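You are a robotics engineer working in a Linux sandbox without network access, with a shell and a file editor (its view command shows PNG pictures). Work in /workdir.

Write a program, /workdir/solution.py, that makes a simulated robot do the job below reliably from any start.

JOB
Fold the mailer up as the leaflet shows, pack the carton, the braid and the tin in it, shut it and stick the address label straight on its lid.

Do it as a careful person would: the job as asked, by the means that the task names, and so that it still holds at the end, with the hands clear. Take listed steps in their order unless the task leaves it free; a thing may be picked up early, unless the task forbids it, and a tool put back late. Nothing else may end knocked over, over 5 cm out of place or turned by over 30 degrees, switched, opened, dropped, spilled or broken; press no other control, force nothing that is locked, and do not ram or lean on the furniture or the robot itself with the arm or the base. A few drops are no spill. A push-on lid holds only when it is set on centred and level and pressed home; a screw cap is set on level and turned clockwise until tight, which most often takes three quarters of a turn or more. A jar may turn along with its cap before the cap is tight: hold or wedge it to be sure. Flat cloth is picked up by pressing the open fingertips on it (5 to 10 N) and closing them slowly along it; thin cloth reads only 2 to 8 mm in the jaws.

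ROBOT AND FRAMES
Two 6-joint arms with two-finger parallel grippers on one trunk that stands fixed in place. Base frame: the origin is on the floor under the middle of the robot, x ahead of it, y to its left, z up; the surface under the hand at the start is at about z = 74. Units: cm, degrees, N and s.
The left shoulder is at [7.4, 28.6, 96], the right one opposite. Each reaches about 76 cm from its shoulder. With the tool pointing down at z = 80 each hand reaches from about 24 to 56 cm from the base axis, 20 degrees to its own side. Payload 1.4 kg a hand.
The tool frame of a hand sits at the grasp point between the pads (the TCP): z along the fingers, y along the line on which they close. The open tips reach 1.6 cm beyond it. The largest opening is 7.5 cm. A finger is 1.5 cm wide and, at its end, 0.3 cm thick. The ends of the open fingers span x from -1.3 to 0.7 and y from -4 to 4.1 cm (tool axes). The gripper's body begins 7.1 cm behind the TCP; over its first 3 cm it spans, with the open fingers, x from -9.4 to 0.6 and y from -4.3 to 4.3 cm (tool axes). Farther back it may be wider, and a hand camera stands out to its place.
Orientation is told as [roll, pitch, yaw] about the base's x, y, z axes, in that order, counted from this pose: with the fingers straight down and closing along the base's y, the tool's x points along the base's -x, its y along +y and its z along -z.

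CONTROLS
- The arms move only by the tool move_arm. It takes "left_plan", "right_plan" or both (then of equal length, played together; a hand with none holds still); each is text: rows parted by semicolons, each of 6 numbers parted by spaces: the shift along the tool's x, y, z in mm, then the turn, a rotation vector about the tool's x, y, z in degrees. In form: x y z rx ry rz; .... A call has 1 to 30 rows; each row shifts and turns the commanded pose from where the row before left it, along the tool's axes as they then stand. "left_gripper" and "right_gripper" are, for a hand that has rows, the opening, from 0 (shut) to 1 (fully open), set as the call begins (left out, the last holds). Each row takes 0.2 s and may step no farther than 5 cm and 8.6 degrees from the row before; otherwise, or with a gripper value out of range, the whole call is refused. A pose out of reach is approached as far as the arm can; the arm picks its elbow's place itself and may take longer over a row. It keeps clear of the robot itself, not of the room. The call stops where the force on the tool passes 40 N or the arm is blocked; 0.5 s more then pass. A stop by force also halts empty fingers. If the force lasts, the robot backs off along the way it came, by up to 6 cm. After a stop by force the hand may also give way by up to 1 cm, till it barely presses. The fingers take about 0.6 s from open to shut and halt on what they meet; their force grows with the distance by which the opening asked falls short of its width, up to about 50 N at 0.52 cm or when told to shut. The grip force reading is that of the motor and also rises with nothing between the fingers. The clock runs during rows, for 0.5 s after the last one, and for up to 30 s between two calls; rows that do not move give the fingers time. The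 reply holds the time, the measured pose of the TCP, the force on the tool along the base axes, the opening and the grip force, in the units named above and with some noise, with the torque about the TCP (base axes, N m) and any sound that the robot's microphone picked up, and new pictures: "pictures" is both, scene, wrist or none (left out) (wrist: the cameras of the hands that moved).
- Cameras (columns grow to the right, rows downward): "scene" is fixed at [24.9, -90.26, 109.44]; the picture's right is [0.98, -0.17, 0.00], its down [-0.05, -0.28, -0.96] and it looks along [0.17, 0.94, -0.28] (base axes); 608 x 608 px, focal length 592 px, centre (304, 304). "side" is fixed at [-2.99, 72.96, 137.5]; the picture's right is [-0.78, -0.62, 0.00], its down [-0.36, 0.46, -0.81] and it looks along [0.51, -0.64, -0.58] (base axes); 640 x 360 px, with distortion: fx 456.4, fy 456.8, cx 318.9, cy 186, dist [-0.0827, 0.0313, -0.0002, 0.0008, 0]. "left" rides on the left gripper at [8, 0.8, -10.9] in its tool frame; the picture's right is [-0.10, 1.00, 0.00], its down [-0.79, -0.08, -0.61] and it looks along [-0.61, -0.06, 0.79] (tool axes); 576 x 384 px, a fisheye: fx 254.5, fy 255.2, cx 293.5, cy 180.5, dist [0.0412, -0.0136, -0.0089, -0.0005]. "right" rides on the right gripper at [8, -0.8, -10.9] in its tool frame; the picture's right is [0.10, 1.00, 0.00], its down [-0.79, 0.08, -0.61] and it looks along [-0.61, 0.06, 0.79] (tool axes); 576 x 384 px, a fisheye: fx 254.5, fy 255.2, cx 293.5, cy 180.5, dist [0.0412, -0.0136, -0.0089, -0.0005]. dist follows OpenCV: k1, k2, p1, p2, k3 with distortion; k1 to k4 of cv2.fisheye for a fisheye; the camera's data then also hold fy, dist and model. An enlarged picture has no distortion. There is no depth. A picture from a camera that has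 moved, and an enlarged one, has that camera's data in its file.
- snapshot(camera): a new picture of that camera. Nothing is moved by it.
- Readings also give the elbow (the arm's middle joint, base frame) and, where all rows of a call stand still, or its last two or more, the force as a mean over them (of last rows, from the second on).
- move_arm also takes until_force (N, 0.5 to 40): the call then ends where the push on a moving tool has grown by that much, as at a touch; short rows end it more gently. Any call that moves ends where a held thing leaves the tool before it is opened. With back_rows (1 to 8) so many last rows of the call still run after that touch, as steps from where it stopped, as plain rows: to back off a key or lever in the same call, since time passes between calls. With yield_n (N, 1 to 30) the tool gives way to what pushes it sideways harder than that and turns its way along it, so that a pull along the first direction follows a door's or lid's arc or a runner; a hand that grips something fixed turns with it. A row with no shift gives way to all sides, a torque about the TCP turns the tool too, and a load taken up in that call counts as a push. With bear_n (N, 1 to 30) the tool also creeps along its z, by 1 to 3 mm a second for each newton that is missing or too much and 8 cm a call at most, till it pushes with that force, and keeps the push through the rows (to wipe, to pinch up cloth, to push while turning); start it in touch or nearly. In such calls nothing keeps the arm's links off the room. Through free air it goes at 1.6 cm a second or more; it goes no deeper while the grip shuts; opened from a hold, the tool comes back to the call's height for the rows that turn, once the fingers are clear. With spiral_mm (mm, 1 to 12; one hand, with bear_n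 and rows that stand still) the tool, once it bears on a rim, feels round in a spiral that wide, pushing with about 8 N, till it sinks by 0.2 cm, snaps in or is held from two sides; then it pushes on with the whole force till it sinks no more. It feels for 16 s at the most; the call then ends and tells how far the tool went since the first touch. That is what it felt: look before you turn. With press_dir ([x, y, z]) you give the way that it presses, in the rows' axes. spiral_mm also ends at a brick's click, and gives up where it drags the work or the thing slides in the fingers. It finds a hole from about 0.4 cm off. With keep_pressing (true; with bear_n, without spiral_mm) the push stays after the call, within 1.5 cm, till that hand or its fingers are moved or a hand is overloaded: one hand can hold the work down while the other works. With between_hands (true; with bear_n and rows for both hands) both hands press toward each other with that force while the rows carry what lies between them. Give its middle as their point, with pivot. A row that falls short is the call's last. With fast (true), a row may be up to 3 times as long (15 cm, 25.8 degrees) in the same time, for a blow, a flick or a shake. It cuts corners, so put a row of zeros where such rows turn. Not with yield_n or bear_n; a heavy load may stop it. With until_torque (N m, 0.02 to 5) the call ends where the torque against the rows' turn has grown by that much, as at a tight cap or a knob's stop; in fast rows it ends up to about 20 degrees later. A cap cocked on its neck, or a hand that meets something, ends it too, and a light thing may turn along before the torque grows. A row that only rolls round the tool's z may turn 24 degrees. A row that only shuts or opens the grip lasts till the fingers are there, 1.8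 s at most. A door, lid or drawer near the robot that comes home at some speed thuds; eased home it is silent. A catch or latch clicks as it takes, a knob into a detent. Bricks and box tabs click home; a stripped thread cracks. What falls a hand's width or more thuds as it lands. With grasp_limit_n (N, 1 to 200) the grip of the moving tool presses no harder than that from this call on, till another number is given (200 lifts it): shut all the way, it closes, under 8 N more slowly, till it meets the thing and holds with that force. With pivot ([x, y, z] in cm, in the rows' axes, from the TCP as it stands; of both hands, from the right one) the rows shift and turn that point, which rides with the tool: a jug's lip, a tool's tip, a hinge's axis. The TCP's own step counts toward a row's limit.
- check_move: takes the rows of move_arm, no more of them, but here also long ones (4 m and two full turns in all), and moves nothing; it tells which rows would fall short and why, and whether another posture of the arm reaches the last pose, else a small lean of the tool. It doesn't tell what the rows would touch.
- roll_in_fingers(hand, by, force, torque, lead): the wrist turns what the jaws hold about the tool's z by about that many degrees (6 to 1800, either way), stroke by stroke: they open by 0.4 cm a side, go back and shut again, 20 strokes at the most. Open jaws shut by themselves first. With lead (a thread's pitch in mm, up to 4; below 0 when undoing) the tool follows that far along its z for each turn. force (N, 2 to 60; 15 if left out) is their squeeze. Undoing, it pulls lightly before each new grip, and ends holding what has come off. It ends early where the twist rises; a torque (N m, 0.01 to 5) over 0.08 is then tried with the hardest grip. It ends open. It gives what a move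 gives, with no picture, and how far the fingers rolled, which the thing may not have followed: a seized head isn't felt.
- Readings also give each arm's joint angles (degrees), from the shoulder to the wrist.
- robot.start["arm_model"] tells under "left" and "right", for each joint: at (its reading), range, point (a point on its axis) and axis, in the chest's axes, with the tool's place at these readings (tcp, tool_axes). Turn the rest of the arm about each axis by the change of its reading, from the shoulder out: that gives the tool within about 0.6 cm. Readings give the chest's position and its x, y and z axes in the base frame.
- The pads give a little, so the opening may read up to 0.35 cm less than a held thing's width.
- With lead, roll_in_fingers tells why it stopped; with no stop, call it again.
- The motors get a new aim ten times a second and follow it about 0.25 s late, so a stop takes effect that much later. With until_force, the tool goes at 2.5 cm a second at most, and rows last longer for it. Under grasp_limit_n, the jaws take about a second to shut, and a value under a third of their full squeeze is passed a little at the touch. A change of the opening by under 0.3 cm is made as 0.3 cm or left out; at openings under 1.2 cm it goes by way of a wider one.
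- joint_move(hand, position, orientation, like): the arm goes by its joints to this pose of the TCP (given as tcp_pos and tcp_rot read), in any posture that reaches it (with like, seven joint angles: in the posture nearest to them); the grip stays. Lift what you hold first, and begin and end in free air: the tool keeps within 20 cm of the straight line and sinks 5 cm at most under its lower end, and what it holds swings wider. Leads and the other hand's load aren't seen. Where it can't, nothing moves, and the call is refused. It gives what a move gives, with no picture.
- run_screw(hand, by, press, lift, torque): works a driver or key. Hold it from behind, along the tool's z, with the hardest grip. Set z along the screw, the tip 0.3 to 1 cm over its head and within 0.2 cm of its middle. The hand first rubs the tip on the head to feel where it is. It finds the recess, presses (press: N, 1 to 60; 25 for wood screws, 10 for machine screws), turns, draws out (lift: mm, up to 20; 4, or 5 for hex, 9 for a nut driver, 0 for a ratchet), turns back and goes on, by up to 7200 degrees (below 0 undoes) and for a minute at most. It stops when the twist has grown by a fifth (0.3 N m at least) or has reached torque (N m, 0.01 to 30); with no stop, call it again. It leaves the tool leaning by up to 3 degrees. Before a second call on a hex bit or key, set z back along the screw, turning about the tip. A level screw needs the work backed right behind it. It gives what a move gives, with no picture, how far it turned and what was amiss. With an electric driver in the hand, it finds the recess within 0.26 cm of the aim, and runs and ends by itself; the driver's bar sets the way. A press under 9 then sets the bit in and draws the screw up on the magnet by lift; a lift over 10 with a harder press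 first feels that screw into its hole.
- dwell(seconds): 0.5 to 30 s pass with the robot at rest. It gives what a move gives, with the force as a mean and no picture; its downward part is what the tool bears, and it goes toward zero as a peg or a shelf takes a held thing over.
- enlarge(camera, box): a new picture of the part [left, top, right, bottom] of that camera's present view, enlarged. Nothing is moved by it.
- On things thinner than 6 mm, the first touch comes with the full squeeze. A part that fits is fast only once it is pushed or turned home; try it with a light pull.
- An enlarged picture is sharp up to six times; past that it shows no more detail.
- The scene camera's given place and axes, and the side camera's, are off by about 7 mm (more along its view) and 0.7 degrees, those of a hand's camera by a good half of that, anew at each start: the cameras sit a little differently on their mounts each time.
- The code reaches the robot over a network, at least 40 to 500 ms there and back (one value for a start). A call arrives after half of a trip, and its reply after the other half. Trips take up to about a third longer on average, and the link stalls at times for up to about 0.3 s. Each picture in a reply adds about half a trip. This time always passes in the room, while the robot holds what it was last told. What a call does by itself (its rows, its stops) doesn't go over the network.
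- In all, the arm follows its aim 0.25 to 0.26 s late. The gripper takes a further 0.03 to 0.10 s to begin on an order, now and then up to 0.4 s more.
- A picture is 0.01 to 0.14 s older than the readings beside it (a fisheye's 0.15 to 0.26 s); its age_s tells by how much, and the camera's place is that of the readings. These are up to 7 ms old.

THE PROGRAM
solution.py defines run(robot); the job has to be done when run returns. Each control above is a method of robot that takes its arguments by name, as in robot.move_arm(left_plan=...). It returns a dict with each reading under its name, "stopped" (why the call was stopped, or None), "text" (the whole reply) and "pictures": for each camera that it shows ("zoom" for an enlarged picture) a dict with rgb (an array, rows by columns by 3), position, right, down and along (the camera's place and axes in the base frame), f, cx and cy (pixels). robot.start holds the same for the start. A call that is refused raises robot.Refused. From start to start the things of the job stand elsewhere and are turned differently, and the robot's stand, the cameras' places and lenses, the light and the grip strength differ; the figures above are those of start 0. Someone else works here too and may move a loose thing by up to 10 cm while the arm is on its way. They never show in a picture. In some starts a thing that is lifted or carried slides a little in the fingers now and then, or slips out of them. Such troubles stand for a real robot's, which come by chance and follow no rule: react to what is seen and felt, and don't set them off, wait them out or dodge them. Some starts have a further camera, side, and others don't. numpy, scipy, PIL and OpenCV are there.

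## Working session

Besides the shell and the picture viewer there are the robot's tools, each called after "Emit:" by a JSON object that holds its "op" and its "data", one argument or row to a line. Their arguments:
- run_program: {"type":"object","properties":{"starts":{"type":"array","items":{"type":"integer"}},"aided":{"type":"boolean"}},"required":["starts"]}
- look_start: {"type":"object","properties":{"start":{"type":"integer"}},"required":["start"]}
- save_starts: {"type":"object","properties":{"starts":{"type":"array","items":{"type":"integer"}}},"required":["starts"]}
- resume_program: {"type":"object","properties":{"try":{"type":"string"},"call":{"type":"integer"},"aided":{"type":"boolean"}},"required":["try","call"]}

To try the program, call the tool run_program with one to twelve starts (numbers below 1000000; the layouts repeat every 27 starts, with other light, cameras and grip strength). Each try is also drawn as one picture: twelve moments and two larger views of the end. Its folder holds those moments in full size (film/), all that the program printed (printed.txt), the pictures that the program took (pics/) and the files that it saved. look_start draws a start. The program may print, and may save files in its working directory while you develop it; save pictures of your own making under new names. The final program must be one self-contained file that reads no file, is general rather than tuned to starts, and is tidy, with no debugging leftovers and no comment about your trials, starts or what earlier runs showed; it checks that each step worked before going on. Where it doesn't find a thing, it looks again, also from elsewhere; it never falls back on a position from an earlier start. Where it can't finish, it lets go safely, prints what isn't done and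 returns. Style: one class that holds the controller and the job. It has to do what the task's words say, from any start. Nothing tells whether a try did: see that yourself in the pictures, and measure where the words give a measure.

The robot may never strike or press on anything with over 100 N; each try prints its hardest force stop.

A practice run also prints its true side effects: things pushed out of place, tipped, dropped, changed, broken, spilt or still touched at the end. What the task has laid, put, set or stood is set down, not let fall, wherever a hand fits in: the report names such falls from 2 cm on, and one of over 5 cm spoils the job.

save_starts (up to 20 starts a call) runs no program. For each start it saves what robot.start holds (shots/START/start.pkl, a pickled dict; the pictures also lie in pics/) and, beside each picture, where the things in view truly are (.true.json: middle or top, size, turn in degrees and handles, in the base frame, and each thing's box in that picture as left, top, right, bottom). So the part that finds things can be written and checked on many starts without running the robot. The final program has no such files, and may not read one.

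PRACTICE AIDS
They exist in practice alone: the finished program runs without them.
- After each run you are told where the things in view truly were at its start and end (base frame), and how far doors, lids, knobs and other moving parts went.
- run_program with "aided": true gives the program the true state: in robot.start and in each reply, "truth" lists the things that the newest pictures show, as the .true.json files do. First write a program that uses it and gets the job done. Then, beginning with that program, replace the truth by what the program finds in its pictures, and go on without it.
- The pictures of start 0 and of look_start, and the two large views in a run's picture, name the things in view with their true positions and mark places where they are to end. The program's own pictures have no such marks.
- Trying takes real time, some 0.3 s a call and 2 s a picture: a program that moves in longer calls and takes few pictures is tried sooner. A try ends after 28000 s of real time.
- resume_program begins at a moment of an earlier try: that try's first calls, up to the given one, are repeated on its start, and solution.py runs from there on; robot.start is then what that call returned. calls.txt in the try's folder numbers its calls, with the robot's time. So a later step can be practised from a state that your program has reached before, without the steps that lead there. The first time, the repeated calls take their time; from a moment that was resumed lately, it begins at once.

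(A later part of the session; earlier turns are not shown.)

View /workdir/runs/102_start1028/film.png

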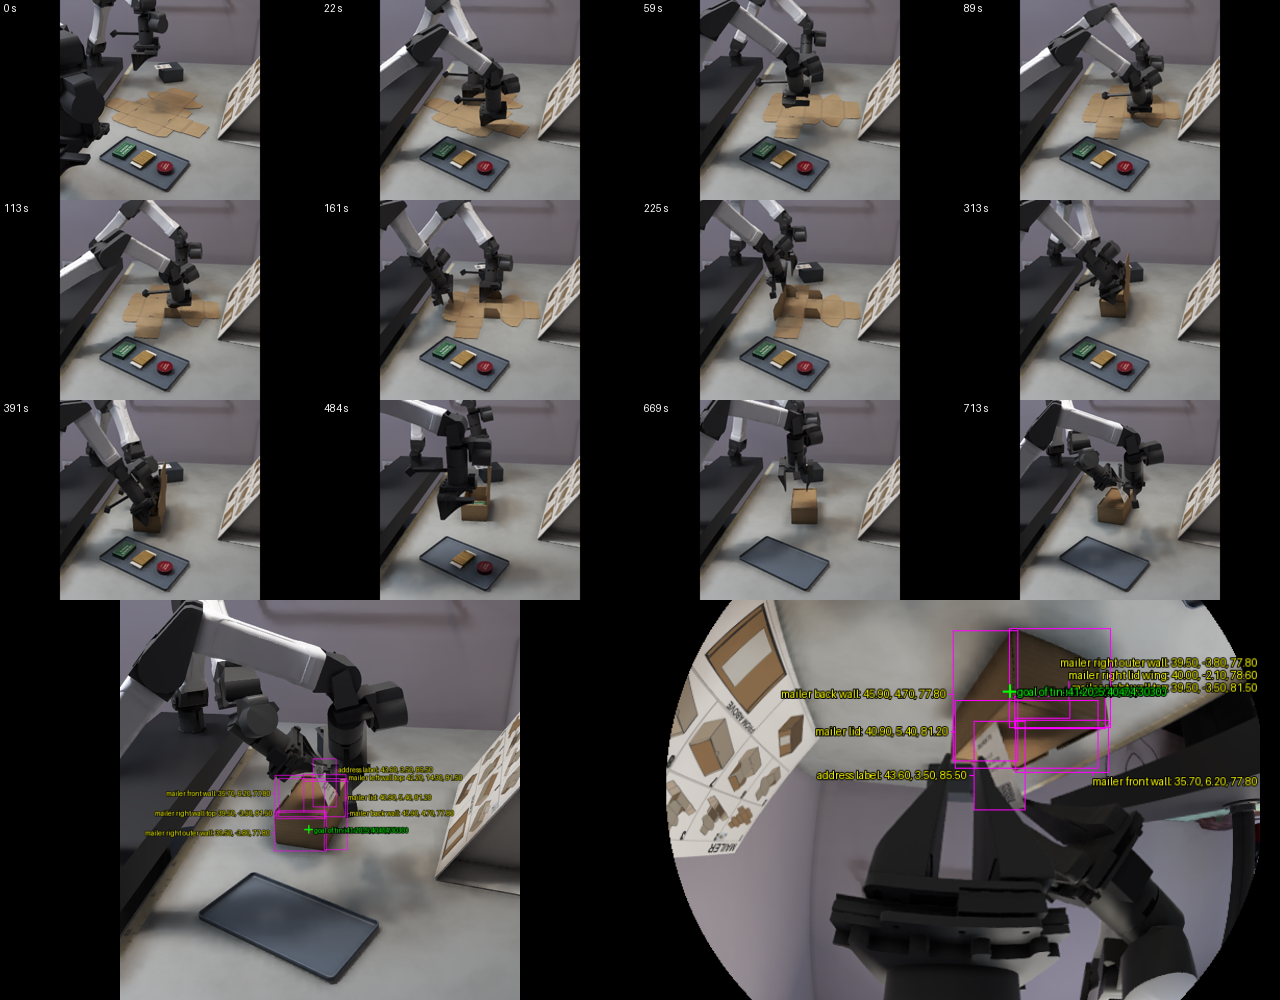

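```bash
cd /workdir; cat src/2_drag.py; cat mock.py; cat mk.sh
```

```text
    # ------------------------------------------------------------ placing the blank

    def look_around(self):
        """Brings the hands over the table and takes the first pictures."""
        def station(x, y, z, axes):
            return {hand: self.to_base(pose((SIDE[hand] * y, x, z), axes(hand)), (0, 0, -90)) for hand in HANDS}

        stations = [station(30, 13, 25, across),
                    station(36, 20, 20, lambda hand: along(hand, 0, 10)),
                    station(33, 24, 21, lambda hand: across(hand, 0, -8))]
        ways = {}
        for hand in HANDS:
            now, goal = self.joints(hand), self.posture(hand, stations[0][hand])[0]
            ways[hand] = [self.forward(hand, now + (goal - now) * t)[:2] + (np.zeros(6),) for t in (.25, .5, .75)]
        self.drive(ways, step=4)
        for _ in range(2):
            views = self.survey(stations)
            self.edge = table_edge(views, self.place)
            things = slate_things(views, self.place, self.edge)
            self.log('== edge', self.edge)
            sides = [[thing for thing in things if g * (thing[:, 1].mean() - self.place[1]) > 15] for g in (-1, 1)]
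            if all(sides):
                self.tray, self.feeder = (min(side, key=lambda thing: np.linalg.norm(thing.mean(0) - self.place[:2]))
                                          for side in sides)
                self.log('== things', self.tray.mean(0), self.feeder.mean(0))
                return
            stations = [station(32, 16, 27, across), station(38, 30, 24, lambda hand: across(hand, 0, -8))]
        raise Trouble('the tray and the label feeder were not both found')

    def crowding(self, places, outline):
        """By how much points (u + iv) of the mailer, at each of these places, come too near the tray and the feeder."""
        spots = (places[..., :2] @ [1, 1j])[..., None] + np.exp(1j * np.radians(places[..., 2:])) * outline
        rows, columns = np.clip(spots.real * 4, 0, 399).astype(int), np.clip(spots.imag * 4 + 300, 0, 599).astype(int)
        total = 0
        for thing, room in ((self.tray, 1), (self.feeder, 2)):
            inside = cv2.fillPoly(np.zeros((400, 600), np.uint8), [np.int32(thing[:, ::-1] * 4 + [300, 0])], 1)
            distance = (ndimage.distance_transform_edt(1 - inside) - ndimage.distance_transform_edt(inside)) / 4
            total = total + np.maximum(0, room - distance[rows, columns].min(-1)) ** 1.5
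        return total

    def free_place(self, outline, x, y):
        """A place near (x, y), square to the robot, at which these points of the mailer have room."""
        places = grid(x + np.arange(-.5, 2.1, .5), np.arange(-16, 16.1, .5), np.arange(-100, -79, 2.5))
        cost = 12 * self.crowding(places, outline) + np.abs(places - [x, y, -90]) @ [3, 1, .7]
        return places[cost.argmin()]

    def sliding_path(self, goal):
        """Places through which the blank gets toward the goal without sweeping anything aside.

        The blank may turn less than the fingers do; the path ends early where that would be a risk.
        """
        detours = grid(np.arange(-8, 7, 2), np.arange(-8, 9, 2), [-.35, 0, .35])
        vias = (self.place + goal) / 2 + detours * [1, 1, goal[2] - self.place[2]]
        paths = np.concatenate([np.linspace(self.place, vias, 7, axis=1), np.linspace(vias, goal, 7, axis=1)[:, 1:]], 1)
        crowding, lagging = (self.crowding(paths - lag * (paths - self.place) * Z, BLANK) for lag in (0, .5))
        cost = 10 * (crowding.sum(1) + lagging[:, :7].sum(1)) + 5 * np.maximum(0, 33 - vias[:, 0])
        best = (cost + np.abs(detours) @ [1, 1, 6]).argmin()
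        safe = np.maximum.accumulate(lagging[best])[::3] < crowding[best].max() + 1
        return paths[best, ::3][:max(3, safe.sum())]

    def press_points(self, path):
        """Two points of the blank, one for each hand, that stay in easy reach all along the path."""
        card = np.zeros((200, 200), np.uint8)
        for name, panel in PANELS.items():
            if self.angles.get(name, 0) < 10:
                cv2.fillPoly(card, [np.int32(np.array(panel[3])[:, ::-1] * 3 + 100)], 1)
        card, best = cv2.erode(card, np.ones((9, 9))), (np.inf, None)
        for u, v, slant in np.ndindex(7, 6, 7):
            line = spin(Z * (10 * slant - 30 - 90 - (path[0, 2] + path[-1, 2]) / 2))[:, 0]
            points = {hand: np.array([2 * u - 6, 2 * v - 6, CARD]) + SIDE[hand] * 9.5 * line for hand in HANDS}
            if all(card[tuple(np.int32(point[:2] * 3 + 100))] for point in points.values()):
                cost = .1 * np.hypot(2 * u - 6, 2 * v - 9) + .3 * abs(slant - 3)
                for hand, point in points.items():
                    spots = np.array([origin + axes @ point for origin, axes in map(frame_of, path)])
                    far = np.linalg.norm(spots[:, :2] - self.arms[hand]['points'][0, :2], axis=1).max()
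                    cost += max(0, far - 46) ** 1.5 / 2 + 2 * max(0, 30 - spots[:, 0].min())
                best = min(best, (cost, points), key=lambda choice: choice[0])
        return best[1]

    def slide(self, path):
        """Drags the flat blank along a path with a fingertip of each hand."""
        square, ways = (0, 0, -90), {}
        for hand, point in self.press_points(path).items():
            spots = [spin(Z * 90) @ (origin + axes @ point - TABLE * Z) for origin, axes in map(frame_of, path)]

            def at(k, up=0, push=(0, 0, 0), hand=hand, spots=spots):
                pitch = self.least_pitch(hand, lambda p: [pose(spots[k] + z * Z, across(hand, 12, p)) for z in (0, 6)],
                                         range(0, 46, 5), square)
                return self.to_base(pose(spots[k] + up * Z, across(hand, 12, pitch), tip_for(pitch), push), square)

            pulls = [7 * step / max(.4, np.linalg.norm(step)) - 8 * Z for step in np.diff(spots, axis=0)]
            last = len(spots) - 1
            ways[hand] = ([at(0, 7), at(0, 1)], [at(0, -.2), at(0, -.1, -8 * Z), at(0, -.1, pulls[0])],
                          [at(k + 1, -.1, pull) for k, pull in enumerate(pulls)],
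                          [at(last, -.1, -8 * Z), at(last, .3), at(last, 1), at(last, 8)])
        for k, (step, hold) in enumerate(((3, 0), (.4, 0), (1, 1), (3, 0))):
            self.drive({hand: ways[hand][k] for hand in HANDS}, BOTH_SHUT, step, hold)

    def station(self, u, v, z, axes):
        return {hand: self.to_base(pose((SIDE[hand] * u, v, z), axes(hand))) for hand in HANDS}

    def square_up(self):
        """Brings the blank to its working place and calibrates the arms there."""
        elbow_room = [u + 1j * v for u in (-23, 19) for v in range(-10, 17, 2)]
        goal = self.free_place(np.r_[BLANK, elbow_room], np.clip(39, self.place[0] - 12, self.place[0] + 6), 0)
        near, slack = np.array([1, 1, 3]), np.array([.4, .4, 4])
        for attempt in range(9):
            if (np.abs(goal - self.place) < near * (1 + (attempt > 4))).all():
                self.survey([self.station(15, -4, 11, lambda hand: along(hand, 0, 15)),
                             self.station(9, -6, 12, lambda hand: along(hand, 25, -5)),
                             self.station(12, -1, 10, lambda hand: across(hand, 35, 0)),
                             self.station(10, 2, 12, lambda hand: across(hand, 10, 25))])
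                if (np.abs(goal - self.place) < 2.5 * near).all():
                    self.working_place = self.place
                    return
            path = self.sliding_path(goal + np.clip(goal - self.place, -slack, slack))
            self.slide(path)
            self.place = path[-1]
            self.survey([self.station(11, -6, 17, lambda hand: across(hand, 5, -5))])
        raise Trouble('the blank would not slide to its working place')

    def keep_square(self):
        """Brings the blank back if it has left its working place."""
        if (np.abs(self.place - self.working_place) > [2, 3, 8]).any():
            self.drive({hand: self.swing(hand, self.aside(hand)) for hand in HANDS})
            self.square_up()
"""kinematic mock: catches python errors and unreachable poses"""
from dv import truth
import pickle,sys
exec(open('solution.py').read())
class Mock:
    Refused=RuntimeError
    def __init__(s,st): s.start=st; s.r={k:v for k,v in st.items() if k not in('pictures','arm_model')}; s.t=0; s.trace=[]
    def move_arm(s,**k):
        for h in HANDS:
            if h+'_gripper' in k: assert 0<=k[h+'_gripper']<=1; s.r[h+'_finger_gap']=k[h+'_gripper']*7.5
        P={}
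        for h in HANDS:
            p=np.array(s.r[h+'_tcp_pos']); R=Rotation.from_euler('xyz',s.r[h+'_tcp_rot'],degrees=True).as_matrix()*[-1,1,-1]; P[h]=[(p,R)]
            if h+'_plan' not in k: continue
            rows=np.array([r.split() for r in k[h+'_plan'].split(';')],float); n=len(rows); q=np.array(s.r[h+'_joint angles'])[JOINTS]
            assert n<=30 and np.linalg.norm(rows[:,:3],axis=1).max()<=50 and np.linalg.norm(rows[:,3:],axis=1).max()<=8.6,rows
            for r in rows: p=p+R@r[:3]/10; R=R@spin(r[3:]); P[h].append((p,R)); q=s.job.inverse(h,p,R,q)[0]
            s.r[h+'_tcp_pos']=list(p); s.r[h+'_tcp_rot']=list(Rotation.from_matrix(R*[-1,1,-1]).as_euler('xyz',degrees=True)); s.r[h+'_joint angles']=list(np.insert(q,2,0))
        s.t+=.2*n+.5; s.r['t']=round(s.t,1); s.r['text']=''; s.trace.append((P,{h:s.r[h+'_finger_gap'] for h in HANDS},s.job.place.copy(),dict(s.job.angles),([f'{f.name}:{f.lineno}' for f in traceback.extract_stack() if f.filename=='<string>' and f.name not in('go','move','work','<module>','drive')][-1:] or [''])[0])); return dict(s.r)
    def dwell(s,**k): return dict(s.r)
for _n in dir(Dev):
    if _n[0]=='x': setattr(MailerJob,_n,getattr(Dev,_n))
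def rect(c,sz,yaw): return np.array([np.array(c)[:2]+(spin(Z*yaw)@[a*sz[0]/2,b*sz[1]/2,0])[:2] for a,b in ((1,1),(1,-1),(-1,-1),(-1,1))])
class MJ(MailerJob):
    def peek(s,*a): pass
    def zoom(s,*a,**k): pass
    def log(s,*a): pass
    def zoomb(s,*a): pass
    def view(s,h): return None
    def survey(s,stations):
        for st in stations: s.drive({h:[st[h]] for h in HANDS},{h:7.5 for h in HANDS},step=4)
    def measure(s,hands,name,c,*a,**k): s.angles[name]=90; return 90
    def locate(s,*a,**k): return 1
    def listen(s,r): s.reply=r; s.clicks+=1
    def gap(s,h): return 1
    def press(s,h,at,f,up=.6): s.go(h,at(up,0),at(0,0),at(0,f),step=.5); return 0,f
    def find_mailer(s,*a): pass
    def look(s,hands=HANDS,creases=()):
        for c in creases:
            if c=='back': s.angles[c]+=1
            if 'front ear' in c: s.angles[c]=94
    def sight_good(s,name,near=0): t=s.T[name]; return np.r_[t['centre'][:2],t['yaw']+90 if name!='tin' else 0],TRAY
    def take_by_ear(s,h,a,p): s.go(h,*[s.on_back_ear(h,a,p,back=b) for b in (7,3,0)],grip=3)
    def keep_square(s): pass
    def holds_good(s,name): return True
    def lies_in_box(s,name,floor):
        L=[s.hover('right',p,along('right')) for p in ((10,-7,13),(0,-2,13))]; s.drive({'right': s.swing('right', s.aside('right', 10, -7, 13))}); s.go('right', *L, grip=OPENING); s.go('right',L[0], s.aside('right',15,-6)); return True
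    def view(s,h): return s
    def roomy_place(s,*a):
        t=time.time(); r=super().roomy_place(*a); s.note=getattr(s,'note','')+f' <{r[0]} {r[1]:.1f} {time.time()-t:.0f}s>'; return r
    def plan_label(s,l):
        n=s.note; t=time.time(); r=super().plan_label(l); s.note=n+f' L{r[:3]}{r[3] if (r[3]!=s.place).any() else ""} {time.time()-t:.0f}s'; return r
def likeliest(views,place,angles,name,c): return c[-1]
def find_label(j,near,height,reach=16): l=j.T['address label']; return (np.r_[l['centre'][:2],l['yaw']] if reach==16 else j.place),1
def find_held_label(*a): return np.zeros(2),1
def make(n):
    st=pickle.load(open(f'shots/{n}/start.pkl','rb')); r=Mock(st); j=MJ(r); r.job=j; T=truth(n); m=T['mailer']; l=T['address label']; tr=T.get('order tray')
    if tr is None:
        cs=np.array([T[k]['centre'] for k in ('carton','braid','tin') if k in T]); d=cs[0]-cs[-1]; tr=dict(centre=cs.mean(0),yaw=np.degrees(np.arctan2(d[1],d[0]))+90)
    j.tray=rect(tr['centre'],(15,27),tr['yaw']); j.feeder=rect(l['centre']+spin(Z*l['yaw'])@[0,4.05,0],(12,11.8),l['yaw']); j.place=np.array([*m['centre'][:2],m['yaw']]); j.T=T
    for h in HANDS:
        p,R,_=j.to_base(pose((SIDE[h]*20,33,21),across(h)),(0,0,-90)); r.r[h+'_tcp_pos']=list(p); r.r[h+'_tcp_rot']=[0,0,0]; r.r[h+'_joint angles']=list(np.insert(j.inverse(h,p,R)[0],2,0))
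    j.reply=dict(r.r); j.command={h:j.reading(h) for h in HANDS}; j.aim={h:j.where(h) for h in HANDS}; return j

from scipy.spatial import cKDTree
def seg(a,b,st=.5): a,b=np.array(a,float),np.array(b,float); return np.linspace(a,b,int(np.linalg.norm(b-a)/st)+2)
def finger():
    Pn=[]
    for z in np.r_[np.arange(1.55,-6.3,-.5),-6.3]:
        x0=np.interp(-z,[-1.55,2.6,4.2,5.2],[-.6,-4.3,-6.5,-9.4]); t=np.interp(-z,[-1.55,1.2,5.3],[.2,.65,2.3]); t2=.2+(t-.2)*.4
        Pn+=[seg([.7,0,z],[x0,0,z]),seg([.7,0,z],[.7,t,z]),seg([.7,t,z],[max(x0,-2),t,z]),seg([max(x0,-2),t,z],[x0,t2,z])]
    return np.vstack(Pn)
FING=finger()
def boxpts(lo,hi,st=.8):
    g=np.stack(np.meshgrid(*[np.linspace(a,b,int((b-a)/st)+2) for a,b in zip(lo,hi)]),-1).reshape(-1,3)
    return g[(np.isclose(g,lo)|np.isclose(g,hi)).any(1)]
def cyl(a,b,r,st=1.):
    a,b=np.array(a,float),np.array(b,float); d=unit(b-a); u=unit(np.cross(d,[.3,.5,.81])); v=np.cross(d,u); t=np.linspace(0,6.283,int(6.283*r/st)+4)
    ring=np.cos(t)[:,None]*u+np.sin(t)[:,None]*v
    return np.vstack([(seg(a,b,st)[:,None]+r*ring).reshape(-1,3)]+[e+r*.5*ring for e in (a,b)])
PLATE=boxpts([-9.4,-4.3,-8.7],[.7,4.3,-6.3]); BODY=cyl([-4.4,0,-8.7],[-4.4,0,-19],2.9)
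CAM={h:np.r_[boxpts([7,-.8*SIDE[h]-1.3,-13.5],[10,-.8*SIDE[h]+1.3,-10.4]),cyl([-2,0,-12],[8,-.8*SIDE[h],-12],.5)] for h in HANDS}
def parts(j,h,p,R,gap,q0=None):
    q,e=j.inverse(h,p,R,q0); _,_,A,Pt=j.forward(h,q); f=lambda X:p+X@R.T; w=p+R@[-4.4,0,-16.6]; r=j.arms[h]['range']
    return dict(f1=f(FING+[0,gap/2,0]),f2=f(FING*[1,-1,1]-[0,gap/2,0]),plate=f(PLATE),body=f(BODY),cam=f(CAM[h]),motor=cyl(w,w+unit(Pt[4]-w)*8.5,2.9),wrist=cyl(w+unit(Pt[4]-w)*4,Pt[3],2.8),fore=cyl(Pt[3],Pt[2],3.5,2)),q,(np.minimum(q-r[:,0],r[:,1]-q) if e<.2 else np.r_[-e,np.ones(5)*99])
def boxd(X,c,yaw,half): return np.linalg.norm(np.maximum(0,np.abs((X-c)@spin(Z*yaw))-half),axis=1).min()
def pdist(X,k,T):
    R,t=T[k]; Y=(X-t)@R; poly=np.array(PANELS[k][3],float); a=poly; b=np.roll(poly,-1,0); d=b-a; L=(d*d).sum(1)+1e-9
    w=Y[:,None,:2]-a; s=np.clip((w*d).sum(2)/L,0,1); e=np.linalg.norm(w-s[...,None]*d,axis=2).min(1)
    cr=d[:,0]*w[...,1]-d[:,1]*w[...,0]; ins=(cr>=-1e-9).all(1)|(cr<=1e-9).all(1)
    return np.where(ins,np.abs(Y[:,2])-.15,np.hypot(e,np.maximum(0,np.abs(Y[:,2])-.15)))
def room(j,H):
    l=j.T['address label']; B=spin(Z*l['yaw']); out=[]
    (c,sz,a)=cv2.minAreaRect(np.float32(j.tray))
    for h,(P,q,m) in H.items():
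        out.append(('joint',m.min()/3,f'{h[0]}{m.argmin()}'))
        for n,X in P.items():
            out+=[('feeder',min(boxd(X,l['centre']+B@[0,4.05,-3.75],l['yaw'],[6,5.9,3.75]),boxd(X,l['centre'],l['yaw'],[3,4.25,0])),h[0]+n),('tray',boxd(X,[*c,75],a,[sz[0]/2,sz[1]/2,1]),h[0]+n),('beam',boxd(X,[0,0,85.75],0,[14.5,60,2.75])-1,h[0]+n)]
            if n not in('f1','f2'): out.append(('table',X[:,2].min()-74,h[0]+n))
    if len(H)==2:
        A,Bb=[np.vstack(list(H[h][0].values())) for h in HANDS]; d,i=cKDTree(A).query(Bb,distance_upper_bound=4); k=d.argmin()
        nm=lambda h,i:list(H[h][0])[np.searchsorted(np.cumsum([len(x) for x in H[h][0].values()]),i,'right')]
        if d[k]<4: out.append(('hands',d[k]-1,nm('left',i[k])+'-'+nm('right',k)))
    return out
def audit(j,lim=1.5,every=3):
    """worst clearances of the moves since the last audit"""
    worst={}; qs={h:None for h in HANDS}
    for (P,gap,place,A,ci) in j.robot.trace:
        n=max(map(len,P.values()))
        for k in sorted(set(list(range(1,n,every))+[n-1])):
            H={h:parts(j,h,*P[h][min(k,len(P[h])-1)],gap[h],qs[h]) for h in HANDS}; qs={h:H[h][1] for h in HANDS}
            rs=room(j,H)
            if A.get('left outer') and not any(x in ci for x in('shift_box','turn_box','shut_lid')):
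                T=panel_frames(A); o,B=frame_of(place)
                for h in HANDS:
                    for n2,X in H[h][0].items():
                        X=(X-o)@B; X=X[(np.abs(X[:,0])<17)&(np.abs(X[:,1])<8)&(X[:,2]<27)]
                        if len(X) and not(n2 in('f1','f2') and any(x in ci for x in('lid','wing','label','let_go','set_box'))):
                            rs+=[('box',pdist(X,k2,T).min()+1,h[0]+n2+'-'+k2) for k2 in PANELS]
            for w,d,n_ in rs:
                if w=='tray' and n_ in('rf1','rf2') and 'pick_good' in ci or w=='feeder' and n_ in('lf1','lf2') and 'pick_label' in ci: continue
                if d<worst.get(w,(lim,))[0]: worst[w]=(d,n_,ci)
    j.robot.trace=[]; return ' '.join(f'{w}:{d:.1f}({n}@{c})' for w,(d,n,c) in worst.items())
def check(j,A,poses,lim=.6,skip=()):
    """poses: hand -> (p,R,w,gap) in the mailer frame"""
    T=panel_frames(A); o,B=frame_of(j.place); H={h:parts(j,h,*j.to_base(ps[:3])[:2],ps[3]) for h,ps in poses.items()}
    out=[f'{w}:{d:.1f}({n})' for w,d,n in room(j,H) if d<1.5]
    for h in H:
        for n,X in H[h][0].items():
            for k in PANELS:
                d=pdist((X-o)@B,k,T).min()
                if d<lim and k not in skip: out.append(f'{h[0]}.{n}-{k} {d:.1f}')
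    return ', '.join(out)
def draw(j,A,poses,s=7):
    T=panel_frames(A); ims=[]; o_,B=frame_of(j.place)
    X={h:(np.vstack(list(parts(j,h,*j.to_base(ps[:3])[:2],ps[3])[0].values()))-o_)@B for h,ps in poses.items()}
    for M,o in (([[1,0,0],[0,0,-1]],(200,300)),([[0,1,0],[0,0,-1]],(200,300)),([[1,0,0],[0,-1,0]],(200,190))):
        im=np.full((330,400,3),255,np.uint8); pr=lambda Y:np.int32(Y@np.array(M).T*s+o)
        for h,Y in X.items():
            q=pr(Y); q=q[(q[:,0]>=0)&(q[:,0]<400)&(q[:,1]>=0)&(q[:,1]<330)]; im[q[:,1],q[:,0]]=(200,0,0) if h=='left' else (0,130,0)
        for k in PANELS: R,t=T[k]; cv2.polylines(im,[pr(np.c_[PANELS[k][3],np.zeros(len(PANELS[k][3]))]@R.T+t)],True,(0,90,220))
        ims.append(im)
    cv2.imwrite('/workdir/v/m.png',np.hstack(ims))
def dry(args):
    n,names=args; j=make(n); o=f'{n}'
    for name in names:
        quiet=name.startswith('-'); name=name.lstrip('-')
        try: exec('j.'+name+('' if '(' in name else '()'))
        except Trouble as e: o+=f' [{name}] '+str(e)+' '+' '.join(f'{f.name}:{f.lineno}' for f in traceback.extract_tb(e.__traceback__)[2:]); break
        if name=='square_up': o+=f' {j.place}'
        if quiet: j.robot.trace=[]
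        else: a=audit(j); o+=f' [{name[:22]}] '+a if a else ''
    return o+getattr(j,'note','')+f' t={j.robot.t:.0f}'
if __name__=='__main__':
    from multiprocessing import Pool
    ns=eval(sys.argv[2]) if len(sys.argv)>2 else range(27)
    for o in Pool(2).map(dry,[(n,[x.strip() for x in sys.argv[1].split(';')]) for n in ns]): print(o)
#!/bin/bash
# mock of the stages after folding
cd /workdir; export OMP_NUM_THREADS=1 OPENBLAS_NUM_THREADS=1; ./b.sh "$(cat stages1.txt)"; Q=$(sed -e 's/look_around; //; s/; /; -/g; s/^/-/' stages0.txt)
python3 mock.py "$Q; ${2:-pack; make_room_for_lid; crease_wings; fold_tuck; shut_lid; stick_label}" "$1" | sed -e 's/  */ /g; s/\[ /[/g; s/ \]/]/g; s/\. / /g; s/\.\]/]/g'
```

```bash
cd /workdir; cat src/4_pack.py src/5_lid.py; cat devh.py; cat exp.py | head -50
```

```text
    # ------------------------------------------------------------ packing

    def roomy_place(self, outline, poses, enough):
        """A place nearby that keeps an outline clear and leaves enough leeway in the poses, and its cost."""
        places = np.r_[[self.place], grid(np.arange(36, 47, 1.5), np.arange(-14, 13, 2), np.arange(-112, -83, 4))]
        costs = 2 * self.crowding(places, outline) + np.abs(places - self.place) @ [.03, .03, .015] + .3
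        costs[0] -= .3
        best, poses = (np.inf, None), list(poses)
        for k in np.argsort(costs):
            lack = 0
            for n, (hand, target) in enumerate(poses):
                if costs[k] + lack >= best[0]:
                    poses.insert(0, poses.pop(max(0, n - 1)))
                    break
                lack = max(lack, enough - self.leeway(hand, [target], places[k]))
            best = min(best, (costs[k] + lack, k), key=lambda choice: choice[0])
        return places[best[1]], best[0]

    def move_box(self, outline, poses):
        """Slides the open box to where an outline is clear and the hands have room for the poses, and lets go of it."""
        goal = self.roomy_place(outline, poses, 4)[0]
        self.log('== box', goal)
        if self.holding or (goal != self.place).any():
            if not self.holding:
                self.take_by_side('right')
            self.go('left', self.aside('left'), grip=OPENING)
            self.shift_box(goal)
            self.go('left', self.aside('left', 27, -5))
            self.let_go('right', self.aside('right'))
            self.holding = None
            self.look(HANDS, ['lid'])

    def room_from_box(self, target):
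        """How far a hand in this pose of the base frame keeps from the open box, leaving its fingers aside."""
        tcp, tool, _ = self.to_mailer(target)
        outside = np.abs((tcp + HAND_BALLS[:, :3] @ tool.T)[:, None] - OPEN_BOX[:, 0]) - OPEN_BOX[:, 1]
        return (np.linalg.norm(outside.clip(0), axis=2).min(1) - HAND_BALLS[:, 3]).min()

    def sight_good(self, name, near=False):
        """Where, and how high, the right camera sees one of the goods outside the box, if it does."""
        view = self.view('right')
        mailer = cv2.dilate(cover(view, mailer_rims(self.place, self.angles)), np.ones((15, 15)))
        place, floor, share = find_good(view, good_evidence(view, name) * (1 - mailer), name, TRAY, near)
        self.log('== good', name, place, round(floor, 2), round(share, 2))
        return place if share > .12 else None, floor

    def search_good(self, name):
        """Looks over the tray and round it until one of the goods is seen; gives its place."""
        middle, shoulder = (self.tray.min(0) + self.tray.max(0)) / 2, self.arms['right']['points'][0, :2]
        beside = self.to_base(pose((19, -3, 0), np.eye(3)))[0][:2]
        for spot in [*(middle + [(-5, 0), (-14, 2), (6, 3), (7, -9), (-8, -10)]), beside]:
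            out, reach = unit(spot - shoulder), np.linalg.norm(spot - shoulder)
            place = np.r_[shoulder + out * np.clip(reach, 28, 48), np.degrees(np.arctan2(*out[::-1])) - 90]

            def at(pitch):
                return pose(19 * Z, across('right', 0, pitch))

            pitches = np.arange(np.clip(2 * (reach - 28), -25, 0), 46, 5)
            pitch = self.least_pitch('right', lambda p: [at(p)], pitches, place)
            self.drive({'right': self.swing('right', at(pitch), place)}, {'right': OPENING}, step=4)
            place = self.sight_good(name)[0]
            if place is not None:
                return place
        return None

    @staticmethod
    def on_good(u, v, z):
        """The pose that holds one of the goods with its underside's middle at a point."""
        return pose((u, v - .2, z + .7), across('right', 0, 34))

    def holds_good(self, name):
        return abs(self.gap('right') - GOODS[name][0][0]) < .7

    def pick_good(self, name, place):
        """Closes in on one of the goods, looking again on the way, and lifts it; tells whether that worked."""
        def ease(place):
            turn = np.linalg.norm(spin_of(self.aim['right'][1].T @ self.to_base(self.on_good(0, 0, 0), place)[1]))
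            room = min(self.room_from_box(self.to_base(self.on_good(0, 0, z), place)) for z in (0, 9))
            return min(6, room + 1, self.leeway('right', [self.on_good(0, 0, z) for z in (0, 4)], place)) - .01 * turn

        def at(up):
            tcp, axes, _ = self.on_good(0, 0, floor + up)
            return self.hover('right', tcp + TIP * axes[:, 2], axes, place)

        floor = TRAY
        for look, up in enumerate((7, 3.2, 3.2, 3.2, 3.2)):
            place = max((place + turn * Z for turn in range(0, 360, 20 if name == 'tin' else 180)), key=ease)
            self.drive({'right': self.swing('right', at(up), place)}, {'right': GOODS[name][0][0] + 1.8})
            seen, floor = self.sight_good(name, near=True)
            if seen is None:
                return False
            change = np.r_[seen[:2] - place[:2], 0 if name == 'tin' else (seen[2] - place[2] + 90) % 180 - 90]
            place = place + change
            if look and (np.abs(change) < [1, 1, 10]).all():
                break
        else:
            return False
        self.go('right', at(2), at(0), place=place, step=.7, hold=1)
        self.go('right', at(0), place=place, grip=0, hold=9, grasp_limit_n=7)
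        if not self.holds_good(name):
            self.go('right', at(0), at(0), at(0), at(7), place=place, grip=OPENING)
            return False
        self.carrying, self.way_back = name, [self.to_base(at(up), place) for up in (9, 2, 0)]
        self.go('right', at(1), at(2), at(4), at(9), place=place, step=2)
        return True

    def set_good_down(self, name, u, floor):
        """Carries one of the goods over the side wall and sets it down toward the back, clear of the tuck."""
        self.drive({'right': self.swing('right', self.on_good(24, -1, 10))})
        self.look()
        if not self.holds_good(name):
            raise Trouble(f'the {name} slipped out of the fingers')
        self.go('right', self.on_good(13, -1, 10), self.on_good(u, -1, 9.5), self.on_good(u, .1, 8.5))
        self.go('right', self.on_good(u, .1, floor + 6), self.on_good(u, .1, floor + 2), step=1.2)
        self.go('right', self.on_good(u, .9, floor + .9), self.on_good(u, .9, floor + .1), step=.5, hold=1)
        self.carrying = None
        self.go('right', *[self.on_good(u, .9, floor + .1)] * 3, self.on_good(u, .7, floor + 2), self.on_good(u, .1, 8),
                self.on_good(u + 3, -1, 10), self.aside('right', 10, -7, 13), grip=GOODS[name][0][0] + .8, step=2)

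    def lies_in_box(self, name, floor):
        """Looks into the box from above; tells whether one of the goods lies there."""
        looking = [self.hover('right', point, along('right')) for point in ((10, -7, 13), (0, -2, 13))]
        self.drive({'right': self.swing('right', self.aside('right', 10, -7, 13))})
        self.go('right', *looking, grip=OPENING)
        view, (origin, axes) = self.view('right'), frame_of(self.place)
        corners = origin + np.c_[rectangle(np.array([17, 10])), [floor + THICK] * 4] @ axes.T
        inside = cv2.fillPoly(np.zeros(view['light'].shape, np.uint8), [np.int32(project(view, corners))], 1) > 0
        place, _, share = find_good(view, np.where(inside, good_evidence(view, name, inside), -1), name, floor)
        self.log('== inside', name, (place[:2] - origin[:2]) @ axes[:2, :2], place[2] - self.place[2], round(share, 2))
        self.go('right', looking[0], self.aside('right', 15, -6))
        return share > .25

    def pack_good(self, name, u, floor):
        """Takes one of the goods from the tray and sets it down in the box."""
        for _ in range(6):
            try:
                place = None if self.carrying else self.search_good(name)
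                if place is not None and not self.pick_good(name, place):
                    continue
                if self.carrying:
                    self.set_good_down(name, u, floor)
            except Trouble:
                self.log('== trouble')
                self.carrying = self.carrying if self.holds_good(name) else None
                self.drive({'right': [raised_to(self.aim['right'], 12)]})
            if not self.carrying and self.lies_in_box(name, floor):
                return
        raise Trouble(f'the {name} could not be packed')

    def pack(self):
        """Sets the box well away from the tray, as the hand's camera stands far out in picking, and fills it."""
        self.angles.update(back=89.5, front=89, lid=0)
        room = np.r_[grid(range(-13, 22, 2), range(-6, 7, 2)), grid(range(13, 28, 2), range(2, 21, 2))] @ [1, 1j]
        self.move_box(room, [('right', self.on_good(*point)) for point in ((3, 0, 2), (-3, 1, 0), (-3, 0, 9))])
        self.pack_good('carton', -2.8, CARD)
        self.pack_good('braid', 3.1, CARD)
        self.pack_good('tin', -2.8, CARD + THICK)

    # ------------------------------------------------------------ shutting the lid

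    def on_lid(self, point, axes, part=(0, 0, TIP), push=(0, 0, 0), **angles):
        """A pose that rides on the lid: the point as on the flat blank, the axes as for the upright lid."""
        turn, shift = panel_frames({**self.angles, **angles})['lid']
        return pose(shift + turn @ point, turn @ spin(-90 * U) @ axes, part, push)

    def pinch_lid(self, hand, out=0, up=0, push=(0, 0, 0), **angles):
        """The pose in which the jaws straddle the lid's side, over its wing."""
        return self.on_lid((SIDE[hand] * (5.5 + out), LID + 6.2 + up, 0), along(hand, 68), push=push, **angles)

    def by_wing(self, hand, angle, out=0, up=0, gap=5.5):
        """The pose with the front fingertip on a wing that stands at this angle."""
        g = SIDE[hand]
        return self.on_lid((g * (WING + 3.8 * cos(angle) + out), LID + 5.8 + up, 3.8 * sin(angle)), along(hand, 68),
                           (0, g * gap / 2, TIP))

    def poke(self, name, u, v, force=0, off=0, **angles):
        """The pose with the right hand's shut fingertips on the outside of the lid or the tuck."""
        turn, shift = panel_frames({**self.angles, **angles})[name]
        return pose(shift + turn @ (u, v, -CARD / 2 - off), along('right', 35, 15), tip_for(35), force * turn[:, 2])

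    def on_tuck(self, angle, lid=44, force=6, off=0):
        return self.poke('tuck', -3, TUCK + 4.8, force, off, lid=lid, tuck=angle)

    def on_top(self, lid, force=0, off=0):
        return self.poke('lid', 1, TUCK - 1.5, force, off, lid=lid)

    def make_room_for_lid(self):
        """Brings the box to where the hands best reach the hardest poses of shutting it."""
        poses = [(hand, self.by_wing(hand, -25, 0, up)) for hand in HANDS for up in (0, 4.3)]
        poses += [('left', self.pinch_lid('left', out, lid=lid)) for out, lid in ((0, 0), (0, 60), (5, 60))]
        poses += [('right', target) for target in (self.on_tuck(0, off=3), self.on_tuck(70), self.on_tuck(125, 60))]
        self.look(HANDS, ['lid'])
        self.move_box(grid(range(-13, 18, 2), range(-6, 7, 2)) @ [1, 1j], poses)

    def take_by_lid(self):
        """The left hand comes down over the lid's side and pinches it."""
        self.go('left', lifted(self.pinch_lid('left', 4.5, 4.5), -7 * V), self.pinch_lid('left', 4, 4.5), grip=5)
        self.go('left', self.pinch_lid('left', 2, 1.5), self.pinch_lid('left', .6), step=2)
        self.go('left', self.pinch_lid('left', .6), grip=0, hold=4, grasp_limit_n=200)
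        if self.gap('left') < .08:
            raise Trouble('the lid was missed')
        self.go('left', self.pinch_lid('left', .6, 0, -4 * Z))

    def crease_wing(self, hand):
        """Sweeps a wing inward and pinches it flat on the lid."""
        for _ in range(3):
            self.go(hand, self.by_wing(hand, -25, 0, 4.3), self.by_wing(hand, -25), grip=5.5, step=2)
            self.go(hand, *[self.by_wing(hand, a) for a in range(-25, 136, 16)], step=1)
            self.go(hand, self.pinch_lid(hand), grip=0, hold=4, step=.5, grasp_limit_n=200)
            self.peek(hand)
            if self.gap(hand) > .37:
                return
            self.go(hand, *[self.pinch_lid(hand)] * 3, self.pinch_lid(hand, 2, 1.5), self.pinch_lid(hand, 4, 4.5),
                    grip=5.5)
        raise Trouble(f'the {hand} wing would not fold')

    def crease_wings(self):
        """Creases both wings so that they spring back about square to the lid; the left hand keeps hold of it."""
        self.take_by_lid()
        self.go('right', lifted(self.by_wing('right', 0, 0, 4.5), -7 * V), grip=5.5)
        self.crease_wing('right')
        self.go('left', self.pinch_lid('left', .6))
        self.go('left', *[self.pinch_lid('left', .6)] * 3, self.pinch_lid('left', 2, 1.5),
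                self.pinch_lid('left', 4.5, 4.5), grip=4)
        self.crease_wing('left')
        self.go('right', self.pinch_lid('right'), *[self.by_wing('right', a) for a in range(135, 74, -15)],
                self.by_wing('right', 75, 3), grip=5.5, step=1.5)
        self.angles.update({'left wing': 172, 'right wing': 102})

    def fold_tuck(self):
        """The left hand brings the lid part way down, and the right one folds the tuck in behind the front wall."""
        def holder(lid, against=(0, 0, 0)):
            push = -4 * Z - .8 * np.minimum(against, (0, 9, 0))
            return self.to_base(self.pinch_lid('left', 0, 0, push, lid=lid), place)

        place, lid = self.place, 0
        folding, entering = [(a, 44) for a in np.linspace(10, 125, 12)], [(125, a) for a in (48, 52, 56, 60)]
        for _ in range(4):
            self.drive({'left': [holder(a) for a in np.linspace(lid, 44, 7)],
                        'right': [self.to_base(lifted(self.on_tuck(0, force=0), (17, 0, 3)))]}, {'right': 0}, step=1.5)
            self.go('right', self.on_tuck(0, force=0, off=3), self.on_tuck(0, force=0, off=.5), step=2)
            for stage, step in ((folding, 1), (entering, .7)):
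                self.drive({'right': [self.to_base(self.on_tuck(*state)) for state in stage],
                            'left': [holder(state[1], self.on_tuck(*state)[2][:3]) for state in stage]},
                           step=step, hold=1)
            away = [self.on_tuck(112, 60, 0, 1), lifted(self.on_tuck(100, 60, 0, 1), 6 * Z),
                    self.hover('right', (5, -6, 16), along('right', 20, 10))]
            self.drive({'right': [self.to_base(target) for target in away], 'left': [holder(60)]})
            self.zoom((0, 0, 8))
            propped, self.angles['lid'] = self.where('left')[0][2] - self.aim['left'][0][2] > .2, 60
            if self.measure(['right'], 'tuck', [0, 20, 40, 60, 110]) > 85 and not propped:
                return
            lid = 60
        raise Trouble('the tuck would not go in')

    def shut_lid(self):
        """The right hand takes the lid over from the left one and presses it home."""
        self.go('right', self.on_top(60, 0, 2))
        self.go('right', self.on_top(60), self.on_top(62, 3), step=.7)
        pinch = lifted(self.to_mailer(self.aim['left']), 0)
        self.go('left', pinch, pinch, lifted(pinch, -5 * U), grip=2.2, step=1)
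        self.go('left', lifted(pinch, (-6, 0, 5)), self.hover('left', (-15, -3, 16), along('left', 25)))
        self.angles.update({'tuck': 88, 'left wing': 100, 'right wing': 100})
        for force in (20, 25, 30):
            self.go('right', *[self.on_top(a, 3) for a in range(66, 85, 6)], step=.5)
            self.press('right', lambda up, push: self.on_top(91, push, up), force)
            clear = lifted(self.on_top(50, 0, 3), (5, 0, 3))
            self.go('right', self.on_top(90), self.on_top(70, 0, 1), self.on_top(50, 0, 3), clear)
            self.go('right', self.hover('right', (12, -3, 16), along('right', 15)), grip=OPENING)
            self.angles['lid'] = 91
            lid = likeliest(self.look(), self.place, self.angles, 'lid', range(55, 92, 4))
            self.log('== lid', lid)
            if lid > 80:
                return
            self.go('right', clear, self.on_top(50, 0, 1), grip=0)
        raise Trouble('the lid would not stay shut')


# ======== dev harness
import pickle, glob, time, traceback
np.set_printoptions(precision=2, suppress=True, linewidth=200)
class Spy:
    def __init__(s, robot): s.r = robot; s.calls = 0; s.start = robot.start; s.Refused = robot.Refused; s.f = open('log.txt', 'w'); s.truth = {}
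    def log(s, *a): print(*a, file=s.f, flush=True)
    def __getattr__(s, k):
        def call(**kw):
            r = getattr(s.r, k)(**kw); s.calls += 1; s.last = r
            if k in ('snapshot', 'enlarge', 'dwell') and (r.get('heard') or 'click' in r.get('text', '')): s.log('   HEARD in', k, s.calls, r.get('heard'), r.get('text')[:200])
            if k in ('snapshot', 'enlarge') and r.get('truth'):
                T = {t['name']: t for t in r['truth']}; s.truth.update(T)
                s.log('   T', s.calls, ' '.join(''.join(w[0] for w in k[7:].replace('wing', 'Wing').split()) + '=%.1f' % t['now'] for k, t in sorted(T.items()) if abs(t.get('now', 0)) > .5), [T['mailer'][k] for k in ('centre', 'yaw', 'tilt')] if 'mailer' in T else '')
            return r
        return call
class Dev(MailerJob):
    def log(self, *a): self.robot.log(*a)
    def drive(self, ways, *a, **k):
        try: super().drive(ways, *a, **k)
        finally:
            for h in ways:
                p, R, _ = self.to_mailer(self.where(h)); pa, Ra, _ = self.to_mailer(ways[h][-1]); r = self.reply
                self.log(self.robot.calls, h[0], 't', r['t'], 'aim', pa + 1.6 * Ra[:, 2], 'err', p - pa, 'rot', np.round(spin_of(R @ Ra.T), 1), 'F', np.round(np.array(r[h + '_force']) @ frame_of(self.place)[1]), 'g', r[h + '_finger_gap'], r[h + '_grasp_force'], (r['stopped'] or '')[:60], r.get('heard', ''),
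                         *[l[:400] + str(r[h + '_joint angles']) for l in r['text'].split('\n') if 'short' in l])
    def calibrate(self, s):
        e, p, m = super().calibrate(s); self.log('== cal', len(s[-1]['views']), round(m, 2), e['left'], e['right'], p); return e, p, m
    def view(self, hand):
        v = super().view(hand); self.keep(v); return v
    def keep(self, v):
        self.robot.kept = self.robot.__dict__.get('kept', []) + [dict({k: x for k, x in v.items() if k not in ('light', 'brown', 'rgb')}, rgb=self.robot.last['pictures'][v['hand']]['rgb'], place=self.place.copy(), angles=dict(self.angles), truth=self.robot.last.get('truth'), call=self.robot.calls)]
    def locate(self, views, creases=(), *a, **k):
        sh = super().locate(views, creases, *a, **k); self.log('== loc 0', self.place, {n: round(float(self.angles[n])) for n in creases}); return sh
    def press(self, hand, at, f, *a):
        c = self.robot.calls; up = super().press(hand, at, f, *a); self.log('== press', hand[0], f, 'up %.2f felt %.0f in %d' % (up[0], self.reply[hand + '_force'][2], self.robot.calls - c)); return up
    def free_place(self, o, *a):
        g = super().free_place(o, *a); self.log('== goal', g, self.crowding(g[None], o)); return g
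    def zoom(self, pt=(0, 0, 5), half=16, cam='scene'):
        c = self.scene; o, B = frame_of(self.place); q = np.array([c['right'], c['down'], c['along']]) @ (o + B @ pt - c['position'])
        x, y = q[:2] / q[2] * c['f'] + [c['cx'], c['cy']]; w = half * c['f'] / q[2]; x = np.clip(x, w, 608 - w); y = np.clip(y, w, 608 - w)
        self.robot.enlarge(camera=cam, box=[int(x - w), int(y - w), int(x + w), int(y + w)])
    def peek(self, hand='left'): self.robot.snapshot(camera=hand)
def stages(robot, names):
    t0 = time.time(); spy = Spy(robot); k0 = 0
    if robot.start['t'] > .5:
        files = sorted(glob.glob('/workdir/runs/*/ck_*.pkl'))[::-1]
        key = '_%.1f_%.0f.pkl' % (robot.start['t'], 0)
        cand = [(abs(float(f.split('_')[-2]) - robot.start['t']), i, f) for i, f in enumerate(files)]
        for _, _, f in sorted(cand):
            d = pickle.load(open(f, 'rb'))
            if np.allclose(d['pos'], robot.start['left_tcp_pos'] + robot.start['right_tcp_pos'], atol=.3): break
        job = Dev.__new__(Dev); job.__dict__.update(MailerJob(spy).__dict__ if 'arm_model' in robot.start else {'carrying': None}); job.__dict__.update(d['state']); job.robot, job.reply = spy, robot.start; spy.calls, k0 = d['calls'], d['k']
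    else:
        job = Dev(spy); job.scene = {k: v for k, v in robot.start['pictures']['scene'].items() if k != 'rgb'}
    try:
        for k, name in enumerate(names):
            if k < k0: continue
            spy.log('==', name, 'from call', spy.calls, 'real %.0f' % (time.time() - t0))
            exec(name if '(' in name else 'job.' + name + '()', dict(globals(), job=job))
            job.reply = spy.dwell(seconds=.5)
            state = {k: v for k, v in job.__dict__.items() if k not in ('robot', 'reply')}
            pickle.dump(dict(pos=job.reply['left_tcp_pos'] + job.reply['right_tcp_pos'], state=state, calls=spy.calls, k=k + 1), open('ck_%d_%.1f_0.pkl' % (k, job.reply['t']), 'wb'))
    except Exception as e:
        spy.log('ERR', repr(e), *[f'{f.name}:{f.lineno}' for f in traceback.extract_tb(e.__traceback__)[2:]]); job.zoom(half=22)
    spy.log('== end at call', spy.calls, 'real %.0f' % (time.time() - t0)); pickle.dump(spy.__dict__.get('kept', []), open('kept.pkl', 'wb'))
def zoomh(job, hand, pt, half=4):
    v = job.corrected(job.raw_view(hand)); o, B = frame_of(job.place); P = o + B @ np.array(pt, float)
    x, y = project(v, P[None])[0]; w = half * v['f'] / np.linalg.norm(P - v['position']); x = np.clip(x, w, 576 - w); y = np.clip(y, w, 384 - w)
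    job.robot.enlarge(camera=hand, box=[int(x - w), int(y - w), int(x + w), int(y + w)])
Dev.zoomh = zoomh
```

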